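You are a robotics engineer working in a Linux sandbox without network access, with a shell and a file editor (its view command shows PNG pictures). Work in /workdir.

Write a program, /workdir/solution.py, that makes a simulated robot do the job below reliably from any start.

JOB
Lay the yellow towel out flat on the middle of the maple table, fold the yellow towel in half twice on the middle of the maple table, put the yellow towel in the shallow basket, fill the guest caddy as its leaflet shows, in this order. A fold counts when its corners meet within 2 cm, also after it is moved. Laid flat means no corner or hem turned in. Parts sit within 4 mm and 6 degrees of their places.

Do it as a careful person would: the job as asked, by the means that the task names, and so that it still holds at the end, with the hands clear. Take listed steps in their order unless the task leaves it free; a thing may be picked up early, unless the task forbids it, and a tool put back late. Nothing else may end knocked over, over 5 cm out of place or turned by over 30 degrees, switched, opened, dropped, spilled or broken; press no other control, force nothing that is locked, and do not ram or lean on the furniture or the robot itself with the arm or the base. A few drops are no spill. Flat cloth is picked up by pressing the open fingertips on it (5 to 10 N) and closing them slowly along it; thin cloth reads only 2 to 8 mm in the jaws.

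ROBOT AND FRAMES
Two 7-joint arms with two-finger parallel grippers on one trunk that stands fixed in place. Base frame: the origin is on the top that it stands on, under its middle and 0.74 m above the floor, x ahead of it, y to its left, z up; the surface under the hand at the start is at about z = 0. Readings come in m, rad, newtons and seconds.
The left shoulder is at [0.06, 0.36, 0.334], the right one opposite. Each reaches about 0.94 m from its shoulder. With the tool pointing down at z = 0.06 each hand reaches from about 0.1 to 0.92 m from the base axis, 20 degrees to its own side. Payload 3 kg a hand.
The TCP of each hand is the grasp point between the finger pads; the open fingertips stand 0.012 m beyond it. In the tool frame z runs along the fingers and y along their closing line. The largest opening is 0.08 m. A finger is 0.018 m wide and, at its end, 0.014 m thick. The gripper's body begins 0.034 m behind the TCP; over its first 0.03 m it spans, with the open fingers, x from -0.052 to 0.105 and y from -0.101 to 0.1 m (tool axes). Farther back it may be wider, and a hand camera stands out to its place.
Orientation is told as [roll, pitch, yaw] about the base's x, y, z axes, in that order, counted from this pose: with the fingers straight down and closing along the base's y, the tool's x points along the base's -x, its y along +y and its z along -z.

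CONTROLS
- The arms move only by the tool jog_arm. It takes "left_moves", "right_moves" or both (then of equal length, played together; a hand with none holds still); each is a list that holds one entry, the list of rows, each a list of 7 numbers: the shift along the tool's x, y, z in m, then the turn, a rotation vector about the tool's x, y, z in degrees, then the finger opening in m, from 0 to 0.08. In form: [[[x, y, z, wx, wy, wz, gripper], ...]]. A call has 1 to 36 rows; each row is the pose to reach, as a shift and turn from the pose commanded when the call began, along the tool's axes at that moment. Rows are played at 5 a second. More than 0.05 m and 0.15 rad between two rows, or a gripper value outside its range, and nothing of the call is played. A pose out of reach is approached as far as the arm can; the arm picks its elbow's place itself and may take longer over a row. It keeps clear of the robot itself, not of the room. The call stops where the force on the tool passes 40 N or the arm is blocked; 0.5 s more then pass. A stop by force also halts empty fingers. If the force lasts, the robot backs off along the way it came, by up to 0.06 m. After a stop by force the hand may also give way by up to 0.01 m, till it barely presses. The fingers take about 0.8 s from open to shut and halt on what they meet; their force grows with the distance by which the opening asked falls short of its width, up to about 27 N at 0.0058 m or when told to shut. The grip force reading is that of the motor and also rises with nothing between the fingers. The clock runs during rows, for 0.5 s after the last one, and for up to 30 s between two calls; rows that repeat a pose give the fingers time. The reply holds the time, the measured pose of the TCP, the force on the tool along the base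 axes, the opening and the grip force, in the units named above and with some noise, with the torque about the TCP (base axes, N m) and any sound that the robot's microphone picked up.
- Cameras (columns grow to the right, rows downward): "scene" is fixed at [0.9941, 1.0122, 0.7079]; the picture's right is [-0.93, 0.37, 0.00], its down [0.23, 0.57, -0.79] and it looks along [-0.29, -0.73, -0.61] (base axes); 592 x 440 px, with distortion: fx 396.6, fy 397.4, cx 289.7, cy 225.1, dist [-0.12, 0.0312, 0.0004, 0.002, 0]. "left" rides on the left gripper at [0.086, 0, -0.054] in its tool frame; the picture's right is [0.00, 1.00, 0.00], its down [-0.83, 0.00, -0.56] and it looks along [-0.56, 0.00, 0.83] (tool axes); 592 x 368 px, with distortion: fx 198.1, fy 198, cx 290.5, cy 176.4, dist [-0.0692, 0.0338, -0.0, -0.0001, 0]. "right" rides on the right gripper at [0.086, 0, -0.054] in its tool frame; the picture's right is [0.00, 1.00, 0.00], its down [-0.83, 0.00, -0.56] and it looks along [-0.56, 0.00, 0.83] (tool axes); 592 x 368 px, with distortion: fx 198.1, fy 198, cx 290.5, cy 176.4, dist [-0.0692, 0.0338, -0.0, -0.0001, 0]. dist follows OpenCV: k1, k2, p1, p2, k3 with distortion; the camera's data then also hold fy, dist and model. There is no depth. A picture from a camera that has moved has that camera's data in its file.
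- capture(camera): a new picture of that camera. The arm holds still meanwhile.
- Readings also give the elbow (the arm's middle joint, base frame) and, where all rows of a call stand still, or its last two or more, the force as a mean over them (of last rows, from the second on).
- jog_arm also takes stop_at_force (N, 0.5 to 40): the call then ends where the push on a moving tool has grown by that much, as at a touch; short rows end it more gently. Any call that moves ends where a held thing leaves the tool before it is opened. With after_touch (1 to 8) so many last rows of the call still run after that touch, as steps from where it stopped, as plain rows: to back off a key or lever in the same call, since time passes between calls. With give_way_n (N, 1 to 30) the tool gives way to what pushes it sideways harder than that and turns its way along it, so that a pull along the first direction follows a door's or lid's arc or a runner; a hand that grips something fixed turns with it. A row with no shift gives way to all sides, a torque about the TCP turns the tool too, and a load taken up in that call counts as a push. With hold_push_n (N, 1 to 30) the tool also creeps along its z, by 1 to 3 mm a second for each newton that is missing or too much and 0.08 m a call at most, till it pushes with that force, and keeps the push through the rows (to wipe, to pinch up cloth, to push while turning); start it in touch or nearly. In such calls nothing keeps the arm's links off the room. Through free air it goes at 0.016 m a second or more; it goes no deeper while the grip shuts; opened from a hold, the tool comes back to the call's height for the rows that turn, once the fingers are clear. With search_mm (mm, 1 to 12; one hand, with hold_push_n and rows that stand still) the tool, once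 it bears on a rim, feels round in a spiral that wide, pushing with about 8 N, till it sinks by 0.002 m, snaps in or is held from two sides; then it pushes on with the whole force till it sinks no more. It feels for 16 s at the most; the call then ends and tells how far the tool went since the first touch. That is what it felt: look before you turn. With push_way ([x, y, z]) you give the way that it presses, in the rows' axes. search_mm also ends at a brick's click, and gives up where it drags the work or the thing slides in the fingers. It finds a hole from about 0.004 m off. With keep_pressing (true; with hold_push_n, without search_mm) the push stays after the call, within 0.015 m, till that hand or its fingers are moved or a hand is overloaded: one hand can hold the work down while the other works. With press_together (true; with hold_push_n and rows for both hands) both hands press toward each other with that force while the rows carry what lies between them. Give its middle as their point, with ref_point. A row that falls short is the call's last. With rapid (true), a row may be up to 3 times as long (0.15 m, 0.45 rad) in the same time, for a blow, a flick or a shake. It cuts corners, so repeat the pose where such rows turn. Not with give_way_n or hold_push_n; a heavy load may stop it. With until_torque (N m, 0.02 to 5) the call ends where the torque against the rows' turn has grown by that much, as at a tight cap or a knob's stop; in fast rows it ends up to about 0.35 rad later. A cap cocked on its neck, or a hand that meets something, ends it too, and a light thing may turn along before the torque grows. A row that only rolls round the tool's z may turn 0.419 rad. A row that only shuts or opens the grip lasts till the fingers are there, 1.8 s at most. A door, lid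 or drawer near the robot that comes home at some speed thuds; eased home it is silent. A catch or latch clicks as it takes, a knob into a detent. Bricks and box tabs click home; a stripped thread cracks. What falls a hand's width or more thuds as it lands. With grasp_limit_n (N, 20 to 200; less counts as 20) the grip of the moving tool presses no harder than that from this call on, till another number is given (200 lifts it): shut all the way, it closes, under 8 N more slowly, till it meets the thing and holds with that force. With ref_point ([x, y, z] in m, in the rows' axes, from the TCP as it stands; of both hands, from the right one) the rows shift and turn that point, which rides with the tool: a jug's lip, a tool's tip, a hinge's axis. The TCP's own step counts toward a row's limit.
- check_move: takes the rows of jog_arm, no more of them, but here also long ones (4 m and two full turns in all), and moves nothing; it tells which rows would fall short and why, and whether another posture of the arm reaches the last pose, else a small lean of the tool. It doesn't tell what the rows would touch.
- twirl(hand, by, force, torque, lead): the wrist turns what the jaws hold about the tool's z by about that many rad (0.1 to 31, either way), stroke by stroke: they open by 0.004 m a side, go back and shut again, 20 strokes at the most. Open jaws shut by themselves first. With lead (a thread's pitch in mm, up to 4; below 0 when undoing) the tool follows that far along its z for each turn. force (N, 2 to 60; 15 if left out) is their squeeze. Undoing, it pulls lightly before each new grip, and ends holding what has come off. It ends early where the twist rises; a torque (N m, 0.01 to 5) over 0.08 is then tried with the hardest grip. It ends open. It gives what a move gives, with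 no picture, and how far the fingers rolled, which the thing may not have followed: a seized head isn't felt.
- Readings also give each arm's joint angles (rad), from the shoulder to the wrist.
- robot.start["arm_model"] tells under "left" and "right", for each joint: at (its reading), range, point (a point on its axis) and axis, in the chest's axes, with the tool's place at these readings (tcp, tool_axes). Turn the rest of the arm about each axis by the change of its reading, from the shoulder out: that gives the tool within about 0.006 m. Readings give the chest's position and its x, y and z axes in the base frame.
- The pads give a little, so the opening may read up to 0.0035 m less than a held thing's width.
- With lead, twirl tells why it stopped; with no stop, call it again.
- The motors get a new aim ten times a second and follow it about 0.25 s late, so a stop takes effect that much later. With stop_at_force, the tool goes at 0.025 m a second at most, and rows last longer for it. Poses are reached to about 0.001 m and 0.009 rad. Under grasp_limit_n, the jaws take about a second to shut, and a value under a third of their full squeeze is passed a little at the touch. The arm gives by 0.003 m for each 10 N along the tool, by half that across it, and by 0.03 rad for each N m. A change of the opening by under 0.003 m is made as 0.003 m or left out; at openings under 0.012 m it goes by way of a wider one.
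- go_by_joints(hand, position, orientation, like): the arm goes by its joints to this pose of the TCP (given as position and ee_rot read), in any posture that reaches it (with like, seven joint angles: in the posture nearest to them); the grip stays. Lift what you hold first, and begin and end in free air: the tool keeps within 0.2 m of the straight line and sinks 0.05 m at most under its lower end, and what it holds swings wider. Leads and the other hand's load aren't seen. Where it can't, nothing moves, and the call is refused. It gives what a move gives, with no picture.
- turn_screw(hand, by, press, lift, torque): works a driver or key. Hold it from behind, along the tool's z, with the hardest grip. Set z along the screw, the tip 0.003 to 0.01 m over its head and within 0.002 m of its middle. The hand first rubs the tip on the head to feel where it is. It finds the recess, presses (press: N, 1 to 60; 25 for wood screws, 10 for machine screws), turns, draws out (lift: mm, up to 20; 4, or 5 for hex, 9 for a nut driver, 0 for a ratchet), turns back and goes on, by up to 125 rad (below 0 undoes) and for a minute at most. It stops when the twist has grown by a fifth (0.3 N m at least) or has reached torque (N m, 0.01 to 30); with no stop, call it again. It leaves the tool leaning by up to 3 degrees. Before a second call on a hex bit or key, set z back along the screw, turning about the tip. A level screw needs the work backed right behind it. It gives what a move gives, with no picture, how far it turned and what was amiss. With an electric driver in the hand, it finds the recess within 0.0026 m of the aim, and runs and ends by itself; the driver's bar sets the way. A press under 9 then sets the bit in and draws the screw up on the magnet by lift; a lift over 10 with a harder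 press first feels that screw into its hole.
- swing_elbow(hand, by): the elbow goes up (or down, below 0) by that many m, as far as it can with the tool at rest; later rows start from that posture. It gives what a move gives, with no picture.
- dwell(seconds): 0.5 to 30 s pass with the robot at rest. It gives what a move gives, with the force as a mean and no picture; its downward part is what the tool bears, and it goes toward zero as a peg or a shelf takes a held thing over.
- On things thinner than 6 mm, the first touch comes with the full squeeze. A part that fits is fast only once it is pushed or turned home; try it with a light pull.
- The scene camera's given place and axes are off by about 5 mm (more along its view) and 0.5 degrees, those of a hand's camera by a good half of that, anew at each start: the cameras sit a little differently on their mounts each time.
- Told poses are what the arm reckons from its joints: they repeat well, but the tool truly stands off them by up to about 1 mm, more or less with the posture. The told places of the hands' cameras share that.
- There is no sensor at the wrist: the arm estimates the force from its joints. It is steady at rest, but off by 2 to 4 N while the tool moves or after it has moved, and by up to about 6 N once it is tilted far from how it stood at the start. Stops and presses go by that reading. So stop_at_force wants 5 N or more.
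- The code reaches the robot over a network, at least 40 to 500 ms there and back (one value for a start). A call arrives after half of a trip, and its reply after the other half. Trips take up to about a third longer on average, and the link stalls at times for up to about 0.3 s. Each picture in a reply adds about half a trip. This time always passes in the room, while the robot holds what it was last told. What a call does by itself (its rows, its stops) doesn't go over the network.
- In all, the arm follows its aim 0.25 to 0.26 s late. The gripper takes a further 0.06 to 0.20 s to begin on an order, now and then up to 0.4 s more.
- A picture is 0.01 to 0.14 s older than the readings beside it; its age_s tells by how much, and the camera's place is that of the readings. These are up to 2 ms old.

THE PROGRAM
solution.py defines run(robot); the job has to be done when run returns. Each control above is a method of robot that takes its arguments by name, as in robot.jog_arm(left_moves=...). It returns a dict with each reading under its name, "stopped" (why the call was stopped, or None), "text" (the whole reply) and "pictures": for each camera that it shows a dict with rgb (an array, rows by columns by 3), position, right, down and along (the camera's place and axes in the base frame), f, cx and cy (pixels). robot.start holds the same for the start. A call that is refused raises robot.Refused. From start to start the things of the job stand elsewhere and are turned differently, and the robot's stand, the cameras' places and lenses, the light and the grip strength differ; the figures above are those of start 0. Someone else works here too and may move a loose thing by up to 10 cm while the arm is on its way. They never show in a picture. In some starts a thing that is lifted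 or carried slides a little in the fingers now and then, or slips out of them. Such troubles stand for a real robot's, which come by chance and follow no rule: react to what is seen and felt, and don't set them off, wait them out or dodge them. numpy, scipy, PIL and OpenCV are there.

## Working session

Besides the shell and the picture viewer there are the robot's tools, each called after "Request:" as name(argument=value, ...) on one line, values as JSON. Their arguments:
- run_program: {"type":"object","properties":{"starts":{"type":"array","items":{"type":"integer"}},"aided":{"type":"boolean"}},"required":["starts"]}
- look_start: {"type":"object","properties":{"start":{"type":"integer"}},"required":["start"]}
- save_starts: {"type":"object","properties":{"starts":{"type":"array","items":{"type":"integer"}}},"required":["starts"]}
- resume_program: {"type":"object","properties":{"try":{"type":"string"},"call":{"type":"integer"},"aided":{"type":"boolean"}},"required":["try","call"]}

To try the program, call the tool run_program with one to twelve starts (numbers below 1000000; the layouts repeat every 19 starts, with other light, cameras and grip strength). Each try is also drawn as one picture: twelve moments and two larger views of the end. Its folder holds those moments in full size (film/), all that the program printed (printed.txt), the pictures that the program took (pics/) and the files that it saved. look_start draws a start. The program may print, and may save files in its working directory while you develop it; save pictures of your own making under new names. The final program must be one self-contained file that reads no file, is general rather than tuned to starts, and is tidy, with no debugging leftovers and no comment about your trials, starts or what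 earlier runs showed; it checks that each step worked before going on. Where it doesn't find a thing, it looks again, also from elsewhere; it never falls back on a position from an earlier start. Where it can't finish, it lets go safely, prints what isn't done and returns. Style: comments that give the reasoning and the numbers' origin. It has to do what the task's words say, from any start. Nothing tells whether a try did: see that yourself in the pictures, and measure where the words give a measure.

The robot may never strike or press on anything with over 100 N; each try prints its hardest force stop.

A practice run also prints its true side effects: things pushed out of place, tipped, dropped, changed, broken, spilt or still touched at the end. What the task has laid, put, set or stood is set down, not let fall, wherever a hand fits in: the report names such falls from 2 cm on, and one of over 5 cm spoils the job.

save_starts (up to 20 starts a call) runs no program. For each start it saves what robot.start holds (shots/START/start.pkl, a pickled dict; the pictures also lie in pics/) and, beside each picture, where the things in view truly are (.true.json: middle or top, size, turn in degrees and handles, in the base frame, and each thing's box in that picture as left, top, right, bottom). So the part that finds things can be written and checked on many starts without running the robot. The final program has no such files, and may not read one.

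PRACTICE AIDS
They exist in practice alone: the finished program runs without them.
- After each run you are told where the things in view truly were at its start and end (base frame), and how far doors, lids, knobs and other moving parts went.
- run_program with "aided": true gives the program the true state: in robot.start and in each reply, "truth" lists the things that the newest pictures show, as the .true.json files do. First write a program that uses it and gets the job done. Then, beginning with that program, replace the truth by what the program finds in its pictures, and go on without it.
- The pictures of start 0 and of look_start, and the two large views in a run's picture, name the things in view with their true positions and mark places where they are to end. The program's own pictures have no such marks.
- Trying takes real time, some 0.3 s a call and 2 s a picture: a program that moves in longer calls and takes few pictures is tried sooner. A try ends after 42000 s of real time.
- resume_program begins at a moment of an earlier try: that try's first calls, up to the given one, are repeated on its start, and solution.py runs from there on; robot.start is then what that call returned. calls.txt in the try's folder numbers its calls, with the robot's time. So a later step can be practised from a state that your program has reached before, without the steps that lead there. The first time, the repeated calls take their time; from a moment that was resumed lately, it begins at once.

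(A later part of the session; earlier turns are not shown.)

```bash
cd /workdir && cat src/7_job.py && cat src/5_towel.py | head -420
```

```text
# ------------------------------------------------------------------------------ the job

STEPS = "lay the towel out flat", "fold it twice", "put it in the basket", "fill the guest caddy"


def give_up(robot, room, towel):
    """Leaves the room as tidy as it can; one part that fails does not hold up the next."""
    steps = [towel.set_down] if towel and towel.done < 3 else []
    if room:
        steps += [lambda: retreat(robot), room.return_caddy, room.return_basket]
    for step in steps:
        try:
            step()
        except MISHAPS as trouble:
            tell(trouble)


def run(link):
    robot = Robot(link)
    room = towel = None
    try:
        room = persist(lambda: Room(robot), lambda: retreat(robot))
        persist(room.clear, lambda: retreat(robot))
        towel = Towel(robot, room)
        persist(towel.run, towel.set_down, 6)
        persist(room.return_caddy, lambda: retreat(robot))
        Filling(robot, room.y_mid).run()
        print("Done: the towel lies folded in the basket and the caddy is filled.")
    except MISHAPS as trouble:
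        print(f"Giving up, as {trouble}.  Not done: {'; '.join(STEPS[towel.done if towel else 0:])}.")
        give_up(robot, room, towel)
    report(robot, 'END')  #DBG
    try:
        retreat(robot)
    except Trouble as trouble:
        tell(trouble)

# ------------------------------------------------------------------------------ the towel

# A pinch: the jaws' opening, the TCP's height with the fingertips on the cloth, the push.
Pinch = namedtuple("Pinch", "opening z push")
CORNER = Pinch(0.046, 0.018, 8)
# By layers: the thicker the stack, the more has to be gathered to lift its lowest layer.
STACK = {1: Pinch(0.05, 0.018, 8), 2: Pinch(0.056, 0.023, 9), 4: Pinch(WIDE, 0.032, 10)}
# By layers: how the hanging stack is drawn in, as x from the table's edge, z, the hands' roll
# and their common sway.  It is 3 cm thick at its foot, and all of that has to clear the edge at
# first.  A bend at the fingers shears the layers, so they roll as far as the table allows; the
# sway keeps the nearer arm's wrist from going straight.
DRAW_IN = {1: ((0.033, 0.151, 30, 0), (-0.032, 0.042, 25, 0), (-0.092, 0.034, 15, 0), (-0.21, 0.028, 10, 0)),
           2: ((0.033, 0.083, 30, 0), (-0.032, 0.042, 25, 5), (-0.092, 0.036, 23, 11), (-0.15, 0.034, 21, 11))}
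PULL = {LEFT: -90, RIGHT: 90}  # the bearing of the cloth from each hand when both hold it


def pinch_spot(outline, tip, closing, deeper):
    """The place nearest to a tip at which both fingertips stand wholly on the cloth, or
    evenly astride it where it is too narrow for that."""
    spots = Sheet(tip, (0.07, 0.07), 0.003).xy.reshape(-1, 2)
    spots = spots[np.linalg.norm(spots - tip, axis=1) < 0.048 + 1.4 * deeper]
    pad = way(closing) * (CORNER.opening / 2 + 0.007)
    lack = sum(np.maximum(need + deeper - depth_in(outline, spots + shift), 0) ** 2
               for shift, need in ((-pad, 0.01), (0, 0.016), (pad, 0.01)))
    return spots[np.argmin(np.linalg.norm(spots - tip, axis=1) + lack / 0.002)]


def back_to_back(middle, z, span, angle=90, lean=10, roll=0):
    """Poses of both hands, the left at this bearing from the right.  They lean apart so that
    their bodies have room; roll swings the fingers towards the table's front edge."""
    half, (left, right) = way(angle) * span / 2, np.broadcast_to(lean, 2)
    return {LEFT: Pose(at(middle + half, z), pointing(angle - 180, -left, roll)),
            RIGHT: Pose(at(middle - half, z), pointing(angle, -right, -roll))}


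class Towel:
    """Spreads, folds and stows the towel."""

    def __init__(self, robot, room):
        self.robot, self.room = robot, room
        self.misses = 0  # pinches in a row that lifted nothing; each changes the next a little
        self.done = 0  # how many of its steps are done
        self.box = None  # the rectangle that the towel should fill now
        self.crease = None  # the side of the basket to which the last crease points
        tray, caddy = (box.corners()[:, 1].max() for box in (room.tray, room.caddy))
        # Lying flat it keeps 2 cm from the front edge, and as far from tray and caddy as the
        # right arm's reach to its middle allows.
        self.middle = np.array([room.edge - 0.157, min(max(tray + 0.26, caddy + 0.245), 0.32)])
        self.y_wide = max(self.middle[1], caddy + 0.265)  # for its diagonal
        # The right hand's y in the folds: clear of tray and caddy, and within its reach.
        self.y_fold = max(min(max(tray + 0.12, caddy + 0.06), 0.155), caddy + 0.04)
        note('towel plan', self.middle, self.y_wide, self.y_fold)  #DBG

    # ---- hands

    def together(self, steps, **options):
        return self.robot.move({hand: [step[hand] for step in steps] for hand in steps[0]}, **options)

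    def holds(self, hand):
        return self.robot.grip[hand] == 0 and self.robot.width(hand) > 0.002

    def aside(self):
        """The right hand's place while the left one works."""
        return Pose(np.array([0.52, self.middle[1] - 0.45, 0.3]), pointing(30), CORNER.opening)

    def pinch(self, poses, kind, ahead=(0, 0)):
        """Presses the open fingertips on the cloth and closes them along it.  If a way ahead
        is given, the hands draw back so that their rear fingers stay where they are."""
        robot = self.robot
        for hand, pose in poses.items():
            robot.travel({hand: Pose(pose.point + UP * 0.1, pose.axes, kind.opening)})
        self.together([{hand: Pose(pose.point + UP * 0.02) for hand, pose in poses.items()}], step=0.03)
        self.together([poses], step=0.005, stop_at_force=12)
        opening, wait = kind.opening, 4
        for _ in range(4):  # cloth that slips under the fingers stops the call; they close on
            grips = [opening] * wait + list(np.linspace(opening, 0, 2 + int(opening / 0.007))[1:])
            backs = [at(ahead, 0) * min(opening - grip, max(opening - 0.02, 0)) / 2 for grip in grips]
            if not robot.play({h: [Pose(robot.point(h) - back, robot.axes(h), grip) for back, grip in zip(backs, grips)]
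                               for h in poses}, hold_push_n=kind.push):
                break
            opening, wait = max(map(robot.width, poses)), 0
        note(' pinched', 'm%d' % self.misses, *[np.r_[robot.point(h) * 1000, robot.width(h) * 1000, robot.yaw(h)] for h in poses])  #DBG
        if not all(map(self.holds, poses)):
            self.let_go(poses)
            raise Trouble("a pinch came up empty")

    def unpinch(self, hands, kind, ahead=(0, 0)):
        """Opening under pressure, with the same way ahead, undoes a pinch."""
        robot, rows = self.robot, {}
        for hand in hands:
            point, axes, shut = robot.point(hand), robot.axes(hand), robot.width(hand)
            grips = np.r_[np.linspace(shut + 0.003, kind.opening, 9), kind.opening]
            rows[hand] = [Pose(point, axes, 0.0)] * 4 + [Pose(point + at(ahead, 0) * (g - shut) / 2, axes, g) for g in grips]
        robot.play(rows, hold_push_n=kind.push)
        self.lift(hands, 0.09)

    def pick_up(self, poses, by):
        self.misses += 1
        self.pinch(poses, CORNER)
        try:
            self.lift(poses, by)
        except Trouble:  # what a hand still holds goes back to where it lay
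            self.together([{hand: Pose(pose.point + UP * 0.01) for hand, pose in poses.items()}], step=0.03)
            self.let_go(poses)
            raise
        self.misses = 0

    def lift(self, hands, by):
        self.together([{hand: Pose(self.robot.point(hand) + UP * by) for hand in hands}], step=0.03)

    def let_go(self, hands, stroke=()):
        """Opens the fingers, takes them through the poses of a stroke, if any, and lifts them."""
        robot = self.robot
        self.together([{hand: Pose(None, None, CORNER.opening) for hand in hands}], rest=1)
        if stroke:
            self.together(stroke, step=0.015)
        self.together([{h: Pose(at(robot.point(h), max(robot.point(h)[2], 0.13))) for h in hands}], step=0.03)

    def set_down(self):
        """After a mishap: what the hands still hold is brought down over the free space.  If
        it slips on the way, the hands are looked over anew; if they are stuck, they open."""
        try:
            persist(self.empty_hands, lambda: None)
        except Trouble:
            self.together([{hand: Pose(None, None, CORNER.opening) for hand in HANDS}], rest=1)

    def empty_hands(self):
        robot = self.robot
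        for hand in HANDS:
            if robot.point(hand)[2] < 0.05 or robot.grip[hand] == 0 and not self.holds(hand):
                self.let_go([hand])
        full = [hand for hand in HANDS if self.holds(hand)]
        if len(full) == 1:
            idle = other(full[0])
            robot.go(idle, Pose(at(robot.point(idle), max(robot.point(idle)[2], 0.2))))
            robot.travel({idle: parked(idle)})
        if full:
            free = self.middle if len(full) == 2 else [self.middle[0], self.y_fold + 0.09]
            shift = free - np.mean([robot.point(hand)[:2] for hand in full], axis=0)
            path = [{h: at(robot.point(h)[:2] + shift + [x, 0], z) for h in full} for x, z in ((0.03, 0.3), (-0.03, 0.06))]
            self.together([{h: Pose(p, robot.arm[h].leaned(p, robot.axes(h))) for h, p in step.items()} for step in path],
                          step=0.03)
            self.let_go(full)

    def look(self, xy=None, z=0.005, yaw=0):
        """A picture of the work space, or of a place, and the towel's outline in it."""
        def finder(picture):
            outline = find_outline(picture, z)
            return None if outline is None else (picture, outline)
        robot, xy = self.robot, self.middle if xy is None else xy
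        eye = np.array([xy[0], max(xy[1], -0.02)]) - 0.03 * way(yaw)  # the left arm's reach
        robot.travel({RIGHT: self.aside(), LEFT: overhead(eye, 0.38, yaw, 15, None)})
        seen = finder(robot.look(LEFT)) or search(robot, LEFT, finder, "towel", xy - [0.1, 0], 0.5)
        report(robot, 'look', seen[1])  #DBG
        return seen

    def measure(self, xy, z, yaw=0):
        """The towel's rectangle, its flaw and the pictures.  In views from opposite sides the
        errors of the camera's mounting and of the assumed height cancel."""
        pictures, outlines = zip(*(self.look(xy, z, yaw - turn) for turn in (0, 180)))
        boxes, flaws = zip(*map(fit_cloth, outlines))
        return Box(*(np.mean(values, axis=0) for values in zip(*boxes))), np.mean(flaws), pictures

    # ---- spreading

    def corner_grip(self, hand, outline, tip, inward, skew, both):
        """A pose for pinching a tip, with the closing line about skew off the inward way,
        and the hand's yaw once it pulls against the other.  The fingers may lean about their
        closing line only, or one of them would miss the cloth."""
        robot, options = self.robot, []
        for closing in bearing(inward) + skew + np.array([0, 30, -30, 60, -60, 90]):
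            xy = pinch_spot(outline, tip, closing, 0.004 * (self.misses % 4))
            centre, later = robot.mid_yaw(hand, xy), robot.mid_yaw(hand, self.middle - 0.18 * way(PULL[hand]))
            for side, tilt in product((-90, 90), (0, -10, 10, -20, 20)):
                yaw = nearest(closing + side, centre)
                held = nearest(yaw + PULL[hand] - bearing(inward), later)
                pose = Pose(at(xy, CORNER.z), pointing(yaw, tilt))
                body = pose.point + hand_underside(CORNER.opening) @ pose.axes.T
                if (max(abs(yaw - centre), abs(held - later)) < 148 and (abs(held - yaw) < 150 or not both)
                        and robot.arm[hand].stretch(*pose[:2]) < 0.695 and self.room.clearance(body) > 0.004):
                    options.append((abs(tilt) + 0.08 * abs(held + 0.1 * PULL[hand]), pose, held))
            if options:
                return min(options, key=lambda option: option[0])[1:]
        return None

    def pinch_tip(self, hand, outline, tips):
        """Takes the first of these tips that it can and returns the hand's yaw for pulling.
        Closing across the tip, both fingers meet cloth of the same thickness; a corner that
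        lies quite flat may only give in to the next try, along a hem."""
        grips = (self.corner_grip(hand, outline, tip.xy, sum(tip.sides), 90 + 45 * self.misses, hand == RIGHT)
                 for tip in tips)
        pose, yaw = next(filter(None, grips), (None, None))
        if pose is None:
            raise Trouble("no tip of the towel is within reach")
        self.pick_up({hand: pose}, 0.13)
        return yaw

    def dangle(self, point, yaw):
        """The left hand's pose with the towel hanging from it, as near this yaw as it can."""
        centre = self.robot.mid_yaw(LEFT, np.array(point))
        return self.robot.reach(LEFT, point, np.clip(yaw, centre - 145, centre + 145))

    def hang(self, yaw):
        """Lets the towel hang from the left hand and returns how long it hangs, seen from
        the side by the right hand."""
        robot, top = self.robot, at(self.middle - [0.03, 0.2], 0.57)
        robot.travel({LEFT: self.dangle(top, yaw), RIGHT: overhead(top[:2] - [0, 0.33], 0.3, 90, -35, None)})
        robot.call("dwell", seconds=0.5)
        picture = robot.look(RIGHT)
        mask = towel_mask(picture)
        if mask is None or not self.holds(LEFT):
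            raise Trouble("the towel does not hang from the hand")
        rays = picture.rays(np.argwhere(mask)[:, ::-1])
        heights = picture.eye[2] + rays[:, 2] * (top[1] - picture.eye[1]) / np.maximum(rays[:, 1], 0.1)
        return float(np.clip(top[2] - np.percentile(heights, 0.1), 0.28, 0.52))

    def trail(self, length, yaw):
        """Draws the hanging towel to the left, so that its lowest tip trails on the table."""
        robot, (x, y) = self.robot, self.middle
        path = (x - 0.03, y - 0.2, length + 0.035), (x - 0.02, y + 0.08, length - 0.1), (x - 0.02, y + 0.2, max(length - 0.22, 0.08))
        robot.move({LEFT: [self.dangle(point, yaw) for point in path], RIGHT: [Pose(None), self.aside(), Pose(None)]},
                   step=0.04)

    def trailing_tips(self, outline):
        end = outline[np.argmin(outline[:, 1])]
        tips = sorted(find_tips(outline), key=lambda tip: tip.xy[1] + 0.006 * tip.flaw)
        return [tip for tip in tips if tip.xy[1] < end[1] + 0.03] + [Tip(end, [way(45), way(135)], 9)]

    def catch_trailing_tip(self):
        robot = self.robot
        robot.travel({RIGHT: robot.reach(RIGHT, at(self.middle - [0.01, 0.13], 0.23), 30)})
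        outline = find_outline(robot.look(RIGHT))
        if outline is None:
            raise Trouble("the trailing towel is not to be seen")
        report(robot, 'trailed', outline)  #DBG
        return self.pinch_tip(RIGHT, outline, self.trailing_tips(outline)[:1])

    def abreast(self, yaws, y, span, path):
        """Poses of two hands that hold the towel by an edge along y, for each (x, z)."""
        return [{hand: self.robot.reach(hand, (x, y - way(PULL[hand])[1] * span / 2, z), yaws[hand])
                 for hand in HANDS} for x, z in path]

    def stretch(self, yaws, y, slack, most):
        """Holds the towel up and draws the hands apart until it is taut; returns the span."""
        self.together(self.abreast(yaws, y, slack, [(0.5, 0.32)]))
        self.together(self.abreast(yaws, y, most, [(0.5, 0.32)]), step=0.01, stop_at_force=5)
        span = np.linalg.norm(self.robot.point(LEFT) - self.robot.point(RIGHT))
        note(' taut', slack, span, most, *map(self.robot.width, HANDS))  #DBG
        if not all(map(self.holds, HANDS)):
            raise Trouble("the towel slid out of the fingers")
        return span

    def lay_diagonal(self, outline):
        """Whatever point the towel hangs by, a corner is lowest; hanging by a corner, the
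        opposite one is.  Stretched between these two and laid down, it shows the other two
        corners as two flaps."""
        robot, x = self.robot, self.room.edge
        tips = sorted(find_tips(outline), key=lambda tip: tip.flaw)
        tips = tips[self.misses // 3:] + tips + self.trailing_tips(outline)
        for _ in range(5):
            yaw = self.pinch_tip(LEFT, outline, tips)
            length = self.hang(yaw)
            note(' hangs', length)  #DBG
            self.trail(length, yaw)
            if length > 0.425:  # the diagonal is 0.497, less what the pinch takes
                break
            robot.go(LEFT, robot.reach(LEFT, at(self.middle + [-0.02, 0.18], 0.07), yaw))
            self.let_go([LEFT])
            _, outline = self.look()
            tips = self.trailing_tips(outline)
        else:
            raise Trouble("no corner of the towel was caught")
        yaws = {LEFT: yaw, RIGHT: persist(self.catch_trailing_tip, lambda: None, 4)}
        span = self.stretch(yaws, self.y_wide, length - 0.11, length) - 0.025
        self.together(self.abreast(yaws, self.y_wide, span, [(x - 0.32, 0.26), (x - 0.22, 0.18), (x - 0.11, 0.08), (x - 0.075, 0.03)]),
                      step=0.035)
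        self.let_go(HANDS)

    def long_hem(self, picture, outline):
        """Grips for the two ends of a long hem that nothing lies on, or None.  The fingers
        close along the hem, for a pleat across the pull holds best."""
        hems = []
        for tip, side in product(find_tips(outline), (0, 1)):
            if tip.flaw < 1.3:
                points, clear = trace_hem(picture, tip, side)
                length = np.linalg.norm(points[-1] - points[0])
                if length > 0.3 and clear > 0.85:
                    ends = min(t.flaw + 40 * np.linalg.norm(t.xy - points[-1]) for t in find_tips(outline))
                    hems.append((tip.flaw + min(ends, 3) + 20 * abs(length - 0.405) - 10 * clear + 2 * points[:, 0].mean(), points))
        for cost, points in sorted(hems, key=lambda hem: hem[0]):
            right, left = points[[0, -1]] if points[0, 1] < points[-1, 1] else points[[-1, 0]]
            grips = {LEFT: self.corner_grip(LEFT, outline, left, right - left, 0, True),
                     RIGHT: self.corner_grip(RIGHT, outline, right, left - right, 0, True)}
            note(' hem', cost, right, left, bool(grips[LEFT]), bool(grips[RIGHT]))  #DBG
            if all(grips.values()):
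                return grips
        return None

    def lay_by_hem(self, grips, nearly_flat):
        """Lifts the towel by a long hem, so that it falls open, and lays it down.  The hem
        that was not held comes out straight, so a first lay leaves that one on the near side
        for the last lay, which draws the towel in over the table's edge."""
        x, y = self.room.edge, self.middle[1]
        self.pick_up({hand: grip[0] for hand, grip in grips.items()}, 0.1)
        span = np.linalg.norm(self.robot.point(LEFT) - self.robot.point(RIGHT))
        yaws = {hand: grip[1] for hand, grip in grips.items()}
        span = self.stretch(yaws, y, min(span - 0.04, 0.3), 0.39) - 0.012
        if nearly_flat:
            self.together(self.abreast(yaws, y, span, [(x + 0.035, 0.31)]), rest=6)  # till it stops swinging
            near = self.middle[0] - TOWEL_HALF[1] + 0.015
            path = [(x + 0.025, 0.22), (near + 0.04, 0.045), (near, 0.022)]
        else:
            # A whole hem spans 0.31.  With less, a flap may fall ahead and must not pass the edge.
            end = x - (0.06 if span > 0.295 else 0.1)
            path = [(x - 0.33, 0.3), (x - 0.31, 0.26), (end - 0.03, 0.04), (end, 0.025)]
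        self.together(self.abreast(yaws, y, span, path), step=0.03)
        self.let_go(HANDS)

    def lies_flat(self, outline):
        box, flaw = fit_cloth(outline)
        return (share_open(outline) > 0.93 and flaw < 0.018 and (box.half > TOWEL_HALF - [0.011, 0.006]).all()
                and abs(box.angle - 90) < 10 and np.linalg.norm(box.middle - self.middle) < 0.035)

    def spread(self):
        """Looks and acts until the towel lies flat in its place."""
        before = 0.0  # how open it lay before the last lay by a hem
        for _ in range(24):
            try:
                picture, outline = self.look()
                if self.lies_flat(outline):
                    return
                share = share_open(outline)
                grips = self.misses < 4 and (share > 0.8 or share > before + 0.08) and self.long_hem(picture, outline)
                if grips:
                    self.lay_by_hem(grips, share > 0.72)
                else:
                    self.lay_diagonal(outline)
                before = share if grips else 0.0
            except MISHAPS as trouble:
                tell(trouble)
                self.set_down()
        raise Trouble("the towel would not lie flat")

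    # ---- folding

    def inspect(self, layers):
        """Measures the towel and checks it against the rectangle that it should fill.  Halves
        that miss each other by 2 cm make that 1 cm too wide or crooked."""
        z = layers * LAYER - 0.003
        box, flaw, pictures = self.measure(self.box.middle, z)
        note('check', layers, (box.half - self.box.half) * 2000, flaw * 1000, box.middle, box.angle, 'ledge', layers > 1 and ledge(pictures, box, 0, z) * 1000)  #DBG
        flaws, sizes = {1: (0.018, 0.009), 2: (0.017, 0.005), 4: (0.015, 0.0045)}[layers]
        if (flaw > flaws or not (np.abs(box.half - self.box.half) < sizes).all()
                or layers == 4 and ledge(pictures, box, 0, z) > 0.0185):
            raise Trouble("the towel's corners do not meet" if layers > 1 else "the towel is not flat")
        return box

    def fold(self, layers):
        """Lifts the towel by its middle line, so that the halves hang evenly side by side.
        Turned, and drawn in over the table's edge, they stay straight and together; the new
        crease ends as the near side."""
        robot, edge, kind = self.robot, self.room.edge, STACK[layers]
        # After a miss, more cloth is gathered, and harder.
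        kind = kind._replace(opening=kind.opening + 0.012 * min(self.misses, 2), push=kind.push + min(self.misses, 1))
        box = self.inspect(layers)
        length, span = box.half[0], 2 * box.half[1] - 0.04
        lean = 10 if layers == 1 else 21  # one behind the other, the wrists need 0.3 between them
        side = 1 if self.middle[1] > 0 else -1  # the nearer arm takes the far end of the line
        # The bend at the fingers draws the lowest layer in by about its thickness.  So the half
        # that ends below gets 3 mm more, and the first fold is set 5 mm askew towards the side
        # that the second will take to the bottom.
        angle = nearest(box.angle + 90, 90 - 90 * side, 180) - (0.7 * side if layers == 1 else 0)
        line, high, y = box.middle + 0.003 * way(angle - 90), length + 0.028, self.y_fold + span / 2
        self.misses += 1
        self.pinch(back_to_back(line, kind.z, span, angle, lean), kind)
        # Two layers doubled read 8 to 11 mm in the jaws, one alone 4 to 7.5 mm.
        if layers == 2 and min(map(robot.width, HANDS)) < 0.0078:
            self.unpinch(HANDS, kind)
            raise Trouble("a layer of the towel was left behind")
        self.together([back_to_back(line, high, span, angle, lean)], step=0.03)
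        note('  lifted', *map(robot.width, HANDS))  #DBG
        self.misses, path = 0, DRAW_IN[layers]
        self.together([back_to_back(line + t * ([0.6, y] - line), high, span, angle + t * (90 - angle), lean)
                       for t in np.arange(1, 7) / 6] + [back_to_back([edge + path[0][0], y], high, span, roll=30)], rest=3)
        self.together([back_to_back([edge + x, y], z, span, 90, (10 + side * sway, 10 - side * sway), roll)
                       for x, z, roll, sway in path], step=0.025)
        note('  laid', *map(robot.width, HANDS))  #DBG
        # A stroke lays over the pleats that stand at the ends of the first crease.  The hands
        # come upright for it, or their bodies would meet the waiting basket.
        stroke = [back_to_back([edge + path[-1][0] - back, y], 0.033, span) for back in (0.015, 0.045)]
        self.let_go(HANDS, stroke if layers == 1 else ())
        half = np.array([box.half[1], length / 2])
        self.box = Box(np.array([edge + path[-1][0] - 0.02 + half[1], y]), 90, half)
        self.ends, self.order = 90 - angle, None  #DBG

    # ---- stowing

    def stow(self):
        """Both hands pinch all four layers next to the last crease, where they are tied to
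        each other, and draw the towel in over the basket's far rim.  Held at both ends it
        stays straight, and the rim makes its loose edges trail."""
        robot, kind = self.robot, STACK[4]
        box, basket = self.inspect(4), self.room.basket
        # The right hand leans only as its reach needs, for that takes its wrist towards the leaflet.
        right = np.interp(self.room.y_mid, [0.08, 0.33], [2, 20])
        lean = max(24 - right, 10), right
        span, aim = 2 * box.half[0] - 0.05, nearest(basket.angle, 90, 180)
        line = box.middle + (box.half[1] - kind.opening / 2 - 0.007) * way(box.angle + 90)
        stack(self, 'start', box.angle + 90)  #DBG
        # A finger that moved on the loose side would drag the top layer in.
        self.pinch(back_to_back(line, kind.z, span, box.angle, lean), kind, way(box.angle + 90))
        stack(self, 'pinch', box.angle + 90)  #DBG
        low = max(robot.point(hand)[2] for hand in HANDS) + BASKET_FLOOR + 0.002

        def over(*path):
            return [back_to_back(basket.middle + u * way(aim - 90), z, span, aim, lean) for u, z in path]
        self.together([back_to_back(line, 0.15, span, box.angle, lean)], step=0.025)
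        stack(self, 'hang ', box.angle + 90)  #DBG
        self.together(over((0.16, 0.15), (0.12, 0.12)), step=0.03)
```

```bash
cd /workdir && sed -n 420,500p src/5_towel.py && cat src/6_caddy.py
```

```text
        self.together(over((0.16, 0.15), (0.12, 0.12)), step=0.03)
        self.together(over((0.06, 0.085), (0.025, 0.058), (0.005, 0.043), (-0.015, low)), step=0.014)
        stack(self, 'down ', aim + 90)  #DBG
        if not all(map(self.holds, HANDS)):
            raise Trouble("the towel slid out of the fingers")
        self.unpinch(HANDS, kind, way(aim + 90))
        stack(self, 'open ', aim + 90); self.ends0 = self.ends - basket.angle  #DBG
        self.box, self.crease = box, aim + 90 - basket.angle

    def pat(self, box, aim):
        """Presses down the pleat that the pinch has left beside the crease."""
        robot, spot = self.robot, box.middle + (box.half[1] - 0.045) * way(aim)
        robot.travel({LEFT: Pose(at(spot, 0.1), pointing(nearest(aim, robot.mid_yaw(LEFT, spot), 180)), WIDE)})
        robot.go(LEFT, Pose(at(spot, 0.06)))
        robot.go(LEFT, Pose(at(spot, 0.036)), step=0.005, stop_at_force=8)
        self.lift([LEFT], 0.08)
        stack(self, 'pat  ', aim)  #DBG

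    def check_stowed(self):
        """The towel must have its old length, and no layer may stick out.  What is left of the
        pleat may take 35 mm of its width; that does not move the corners."""
        basket, z = self.room.find_basket_again(), BASKET_FLOOR + 4 * LAYER - 0.003
        self.ends = self.ends0 + self.room.basket.angle  #DBG
        for pats in range(3):
            box, flaw, pictures = self.measure(basket.middle, z, 25)
            aim = nearest(box.angle + 90, basket.angle + self.crease, 180)
            longer, wider = 2 * (box.half - self.box.half)
            note('smooth', (box.half - self.box.half) * 2000, flaw * 1000, (box.middle - basket.middle) * 1000, 'ledge', ledge(pictures, box, aim + 180, z) * 1000)  #DBG
            if wider > -0.008 or pats == 2:
                break
            self.pat(box, aim)
        if abs(longer) > 0.014 or not -0.035 < wider < 0.014 or ledge(pictures, box, aim + 180, z) > 0.0185:
            raise Trouble("the towel's corners no longer meet")
        if basket.gap(box.corners()).max() > -0.008:
            raise Trouble("the towel does not lie within the basket")

    def take_out(self):
        """Brings the towel back to the table if any of it lies in the basket."""
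        basket = self.room.find_basket_again()
        _, outline = self.look(basket.middle, 0.02)
        spots = basket.place(Sheet(np.zeros(2), (0.08, 0.07), 0.01).xy.reshape(-1, 2))
        depths = depth_in(outline, spots)
        if depths.max() > -0.01:
            spot = spots[depths.argmax()]
            yaw = nearest(basket.angle + 90, self.robot.mid_yaw(LEFT, spot), 180)
            self.pinch({LEFT: Pose(at(spot, 0.04), pointing(yaw))}, STACK[4])
            self.lift([LEFT], 0.25)
            self.set_down()

    def run(self):
        """One go at the towel's three steps.  After a mishap that leaves the towel as it was,
        only that step is repeated."""
        if self.done >= 2:
            self.take_out()
            self.room.clear()
        self.done = 0
        self.spread()
        self.box, self.done = Box(self.middle, 90, TOWEL_HALF - [0.004, 0]), 1
        for layers in (1, 2):
            persist(lambda layers=layers: self.fold(layers), self.set_down)
        self.box, self.done = persist(lambda: self.inspect(4), self.set_down, 2), 2
        self.room.offer_basket(self.box)
        persist(self.stow, self.set_down)
        self.room.return_basket()
        persist(self.check_stowed, self.set_down, 2)
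        self.done = 3

# ------------------------------------------------------------------------------ the caddy

CARRY = 0.1  # a carried part's foot passes over the bottles, whose caps reach to 0.084


def aside(point, axes):
    """The TCP's place, level with a point, from which the camera looks most steeply down on
    what stands below that point without losing it over the picture's top edge."""
    return point - (0.06 + 0.15 * axes[2, 0]) * at(unit(axes[:2, 0]), 0)


class Filling:
    """Brings the parts from the tray into the caddy, one hand doing all."""

    def __init__(self, robot, y_mid):
        self.robot, self.y_mid, self.hand = robot, y_mid, RIGHT
        self.caddy, self.tray, self.places, self.seated = None, None, {}, []

    def empty(self):
        return [part for part in RECESSED if part not in self.seated]

    def view(self, point, axes, grip=None):
        self.robot.travel({self.hand: Pose(point, axes, grip)})
        return self.robot.look(self.hand)

    def orbit(self, xy, height, yaws):
        """Pictures of a place from several sides.  Yaws are counted towards the other arm,
        the way in which the wrist turns farthest."""
        side, pictures = 1 if self.hand == RIGHT else -1, []
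        for yaw in sorted(yaws, reverse=self.robot.axes(self.hand)[1, 1] < 0):
            pictures.append(self.view(*self.robot.reach(self.hand, at(xy, height), side * yaw, WIDE)))
        return pictures

    def survey(self, finder, name):
        return search(self.robot, self.hand, finder, name, (0.48, self.y_mid - 0.32), 0.42, 10)

    def prepare(self):
        """Finds the caddy, gives the job to the nearer hand, and measures how that hand's
        camera sits on its mount: the recesses must come out alike from all sides."""
        self.caddy = self.survey(lambda picture: find_caddy(picture, self.empty()), "caddy")
        self.hand = LEFT if self.caddy.middle[1] > 0 else RIGHT
        self.robot.travel({other(self.hand): parked(other(self.hand))})
        middle = self.caddy.middle
        pictures = self.orbit(middle - [0.09, 0], 0.21, [0]) + self.orbit(middle, 0.15, [0, 90, 180])
        caddy = find_caddy(pictures[-1], self.empty()) or self.caddy
        self.caddy, share, mount = fit_caddy(pictures, caddy, self.empty(), np.zeros(6))
        note('calibrated', self.hand, self.caddy.middle, self.caddy.angle, share, mount * 1000)  #DBG
        if share < 0.6:
            raise Trouble("the caddy's recesses are not where its outline puts them")
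        self.robot.mount[self.hand] = mount

    def take_stock(self, wanted):
        """Finds the parts that are still to be brought: on the tray, and if the wanted one
        is not there, on the table and the caddy, where it may have slipped or been moved."""
        self.tray, self.places, fallen = self.survey(find_tray, "tray"), {}, []
        for middle, span, feet in ((self.tray.middle, 0.13, [TRAY_FLOOR]),
                                   (self.caddy.middle, 0.13, [0.003, CADDY_TOP]),
                                   (self.tray.middle + [0.04, 0.13], 0.15, [0.0]),
                                   (self.tray.middle + [0.04, -0.13], 0.15, [0.0])):
            pictures = self.orbit(middle, 0.19, [0, 180])
            for part, foot in product(PARTS, feet):
                if part not in self.seated and part not in self.places:
                    place = find_part(pictures, part, middle, span, foot)
                    if place is not None:
                        self.places[part] = place
            if wanted in self.places:
                return
            fallen.append(find_fallen(pictures, wanted, middle, 0.2))
        merit, lying = max(fallen, key=lambda found: found[0])
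        note('fallen', *['%.2f' % f[0] for f in fallen], lying[:2])  #DBG
        if merit < 0.1 or wanted.height < 0.06:
            raise Trouble(f"the {wanted.name} does not stand anywhere in sight")
        self.stand_up(wanted, lying.middle)

    def seat(self, part):
        return at(self.caddy.place(part.seat[:2]), part.seat[2])

    def room(self, part, foot, axes):
        """How far the hand stays from other things when it holds a part at this place."""
        point, arm = foot + UP * part.hold, self.robot.arm[self.hand]
        if not all(0.245 < arm.stretch(p, axes) < 0.695 for p in (point, aside(point + UP * CARRY, axes))):
            return -1.0
        points = point + hand_underside(2 * part.radius + 0.014) @ axes.T
        standing = {**self.places, **{p: self.seat(p) for p in self.seated if p is not DISH}}
        gaps = [np.maximum(np.linalg.norm(points[:, :2] - place[:2], axis=1) - p.radius,
                           points[:, 2] - place[2] - p.height).min()
                for p, place in standing.items() if p is not part]
        # The leaflet stands behind the tray and leans back by 3 in 4.
        leaflet = self.tray.corners()[:, 0].min() - 0.015
        return min(gaps + [0.8 * (points[:, 0] + 0.75 * points[:, 2] - leaflet).min(), 0.008])

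    def choose_grip(self, part):
        """Tool axes for taking and for seating a part.  It is round, so the two yaws are
        free; the tilt must be the same.  Room counts first, then little turning."""
        spots, options = (self.places[part], self.seat(part)), []
        now = bearing(self.robot.axes(self.hand)[:, 1]) - 90
        for tilt in (0, -12, 12):
            rooms = [{yaw: self.room(part, spot, pointing(yaw, tilt))
                      for yaw in self.robot.yaws(self.hand, spot)} for spot in spots]
            for (take, a), (put, b) in product(rooms[0].items(), rooms[1].items()):
                effort = 20 * abs(tilt) + abs(put - take) + abs(nearest(now, take) - take)
                options.append((min(a, b) + 0.2 * (a + b) - 1e-5 * effort, take, put, tilt, a, b))
        _, take, put, tilt, *rooms = max(options)
        note(part.name, 'grip', take, put, tilt, np.array(rooms) * 1000)  #DBG
        if min(rooms) < -0.002:
            raise Trouble(f"there is no room for the hand round the {part.name}")
        return pointing(take, tilt), pointing(put, tilt)

    def lower(self, point, axes):
        """Across at the present height, then straight down, the last bit slowly."""
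        robot, hand = self.robot, self.hand
        robot.go(hand, Pose(at(point, robot.point(hand)[2]), axes), Pose(point + UP * 0.01),
                 Pose(point + UP * 0.003), Pose(point), step=0.025)

    def rise(self, height=CARRY + 0.025):
        point = self.robot.point(self.hand)
        if point[2] < height:
            self.robot.go(self.hand, Pose(at(point, height)), step=0.03)

    def holds(self, part):
        return (self.robot.grip[self.hand] == 0
                and -0.005 < self.robot.width(self.hand) - 2 * part.radius < 0.003)

    def measure(self, part, place, axes):
        """A part's place from two sides of the spot over it, ending right above it."""
        above = at(place, CARRY + 0.025)
        pictures = [self.view(aside(above + UP * 0.02, axes), axes, 2 * part.radius + 0.014),
                    self.view(above, axes)]
        found, share = fit_rim(pictures, place, part.rim)
        note('  measured', share, (found - place) * 1000)  #DBG
        if share < 0.4:
            raise Trouble(f"the {part.name} does not stand where it should")
        return found

    def close_on(self, part):
        self.robot.go(self.hand, Pose(None, None, 0.0), rest=3, grasp_limit_n=20)
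        if not self.holds(part):
            raise Trouble(f"the fingers did not close on the {part.name}")

    def take(self, part, axes):
        """Grips a part and returns where its foot is in the tool frame."""
        robot, hand = self.robot, self.hand
        place = self.places[part] = self.measure(part, self.places[part], axes)
        self.lower(place + UP * part.hold, axes)
        self.close_on(part)
        foot = (place - robot.point(hand)) @ robot.axes(hand) * [1, 0, 1]  # the jaws centre it in y
        self.rise(CARRY + part.hold)
        return foot

    def sight_seat(self, part, axes):
        """With the part in the hand, measures where its seat is now."""
        for _ in range(3):
            seat = self.seat(part)
            picture = self.view(aside(at(seat, CARRY + part.hold), axes), axes)
            _, share, _ = fit_caddy([picture], self.caddy, self.empty())
            rim = DISH.rim if part is SOAP else Rim(0.01, RED, ((part.radius + PLAY, 1),))
            found, own_share = fit_rim([picture], at(seat, DISH.seat[2]), rim)
            note('  seat', share, own_share, (found - seat)[:2] * 1000)  #DBG
            if share > 0.3 and own_share > 0.4:
                self.caddy = self.caddy._replace(middle=self.caddy.middle + (found - seat)[:2])
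                return self.seat(part)
            self.find_caddy_again()
        raise Trouble(f"the seat of the {part.name} cannot be made out")

    def find_caddy_again(self):
        angles = self.caddy.angle + np.arange(-42, 43, 6)
        self.caddy = self.survey(lambda picture: find_caddy(picture, self.empty(), angles), "caddy")

    def set_down(self, point, axes, stir=0.0):
        """Feels down to 3 mm below a point and returns how far above it the tool ended.
        Aim and grip are together about as uncertain as the play in a recess, so the tool may
        stir in a small circle while the foot passes the rim, 10 mm over the floor."""
        self.lower(point + UP * 0.013, axes)
        spiral = [point + at(stir * way(60 * row), 0.012 - 0.0004 * row) for row in range(18 if stir else 0)]
        self.robot.go(self.hand, *(Pose(p, axes) for p in spiral + [point + UP * 0.004, point - UP * 0.003]),
                      step=0.0025, stop_at_force=10)
        note('  down', (self.robot.point(self.hand) - point) * 1000, self.robot.force(self.hand))  #DBG
        return self.robot.point(self.hand)[2] - point[2]

    def let_go(self, part):
        self.robot.go(self.hand, Pose(None, None, 2 * part.radius + 0.014), rest=2)
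        self.rise()

    def sight_fallen(self, part, xy):
        """A fallen part's box, pointing from its foot to its top."""
        robot = self.robot
        merit, lying = find_fallen(self.orbit(xy, 0.17, [0, 180]), part, xy, 0.11)
        note('  lying', merit, lying[:2])  #DBG
        truth(self.robot, part, 'lying')  #DBG
        if merit < 0.3:
            raise Trouble(f"the {part.name} does not lie where it should")

        def foot_contrast(box):
            centre = robot.mid_yaw(self.hand, xy)
            yaw = np.clip(nearest(box.angle, centre), centre - 145, centre + 145)
            picture = self.view(*robot.reach(self.hand, at(box.middle - 0.06 * way(yaw), 0.13), yaw))
            note('  end', box.angle, end_contrast(picture, box))  #DBG
            return end_contrast(picture, box)
        return min(lying, lying._replace(angle=lying.angle + 180), key=foot_contrast) if part is CUP else lying

    def take_fallen(self, part, xy, axes):
        """Grips a lying part 3 mm over its axis, which keeps the fingertips off the table."""
        self.robot.travel({self.hand: Pose(at(xy, 0.15), axes, 2 * part.radius + 0.018)})
        self.set_down(at(xy, part.radius + 0.006), axes)
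        self.close_on(part)
        self.rise()

    def lay_clear(self, part, lying, goal):
        """Moves a fallen part to another lying pose, by the grip that has the most room."""
        arm, options = self.robot.arm[self.hand], [(-1.0,)]
        foot = at(lying.middle, part.radius + 0.003 - part.hold)  # of a standing part gripped as high
        for turn, tilt in product((0, 180), (0, 15, -15, 30, 45)):
            if all(arm.posture(at(box.middle, 0.1), pointing(box.angle + turn, tilt)) is not None for box in (lying, goal)):
                options.append((self.room(part, foot, pointing(lying.angle + turn, tilt)), -abs(tilt) - turn, turn, tilt))
        note('  lay clear', max(options), goal[:2])  #DBG
        if max(options)[0] < -0.002:
            raise Trouble(f"there is no room for the hand round the {part.name}")
        turn, tilt = max(options)[2:]
        self.take_fallen(part, lying.middle, pointing(lying.angle + turn, tilt))
        put = pointing(goal.angle + turn, tilt)
        self.robot.travel({self.hand: Pose(at(goal.middle, CARRY + 0.025), put)})
        self.set_down(at(goal.middle, part.radius + 0.004), put)
        self.let_go(part)

    def stand_up(self, part, xy):
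        """A fallen part is first laid on the free table beside the tray, across the arm's way.
        There the hand takes it leaning 50 degrees over its top; swung to 40 degrees on the
        other side, which just keeps the camera off the table, it holds the part upright."""
        shoulder, y = self.robot.arm[self.hand].shoulder[:2], self.tray.middle[1] + 0.23
        spot = np.array([min(shoulder[0] + np.sqrt(0.71 ** 2 - (y - shoulder[1]) ** 2), 0.54), y])
        goal = Box(spot, bearing(spot - shoulder) + (90 if self.hand == RIGHT else -90), None)
        for _ in range(4):
            lying = self.sight_fallen(part, xy)
            if stands_at(lying, goal):
                break
            self.lay_clear(part, lying, goal)
            xy = spot
        else:
            raise Trouble(f"the {part.name} does not stay where it is laid")
        xy, upright = lying.place([part.hold - part.height / 2, 0]), pointing(lying.angle, -40)
        self.take_fallen(part, xy, pointing(lying.angle, 50))
        self.robot.go(self.hand, Pose(None, upright))
        self.set_down(at(xy, part.hold - 0.001), upright)
        self.let_go(part)
        self.rise(0.16)
        truth(self.robot, part, 'stood')  #DBG
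        place = find_part(self.orbit(xy, 0.19, [0, 180]), part, xy, 0.06, 0.0)
        if place is None:
            raise Trouble(f"the {part.name} did not come to stand")
        self.places[part] = place

    def bring(self, part):
        if part not in self.places:
            self.take_stock(part)
        take, put = self.choose_grip(part)
        foot = self.take(part, take)
        try:
            seat = self.sight_seat(part, put)
            short = self.set_down(seat - put @ foot, put, 0.0 if part is SOAP else 0.002)
            if short > 0.0025 or not self.holds(part):
                raise Trouble(f"the {part.name} did not go down into its seat")
        except Trouble:
            # It caught on the rim or slid in the fingers.  On its old spot it stands level
            # again, ready for a fresh grip.
            if self.holds(part):
                self.rise(CARRY + part.hold)
                self.robot.travel({self.hand: Pose(at(self.places[part], CARRY + part.hold), take)})
                self.set_down(self.places[part] - take @ foot, take)
            raise
        self.let_go(part)
        del self.places[part]
        off = self.measure(part, seat, put) - seat
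        truth(self.robot, part, 'seated')  #DBG
        if np.linalg.norm(off[:2]) > 0.005 or abs(off[2]) > 0.003:  # stirring shifts the caddy by 2 mm
            raise Trouble(f"the {part.name} does not sit in its place")
        self.seated.append(part)

    def run(self):
        persist(self.prepare, self.rise)
        for part in PARTS:
            def recover(part=part):
                truth(self.robot, part, 'trouble')  #DBG
                self.let_go(part)
                self.places = {}
            persist(lambda part=part: self.bring(part), recover, 6)
```

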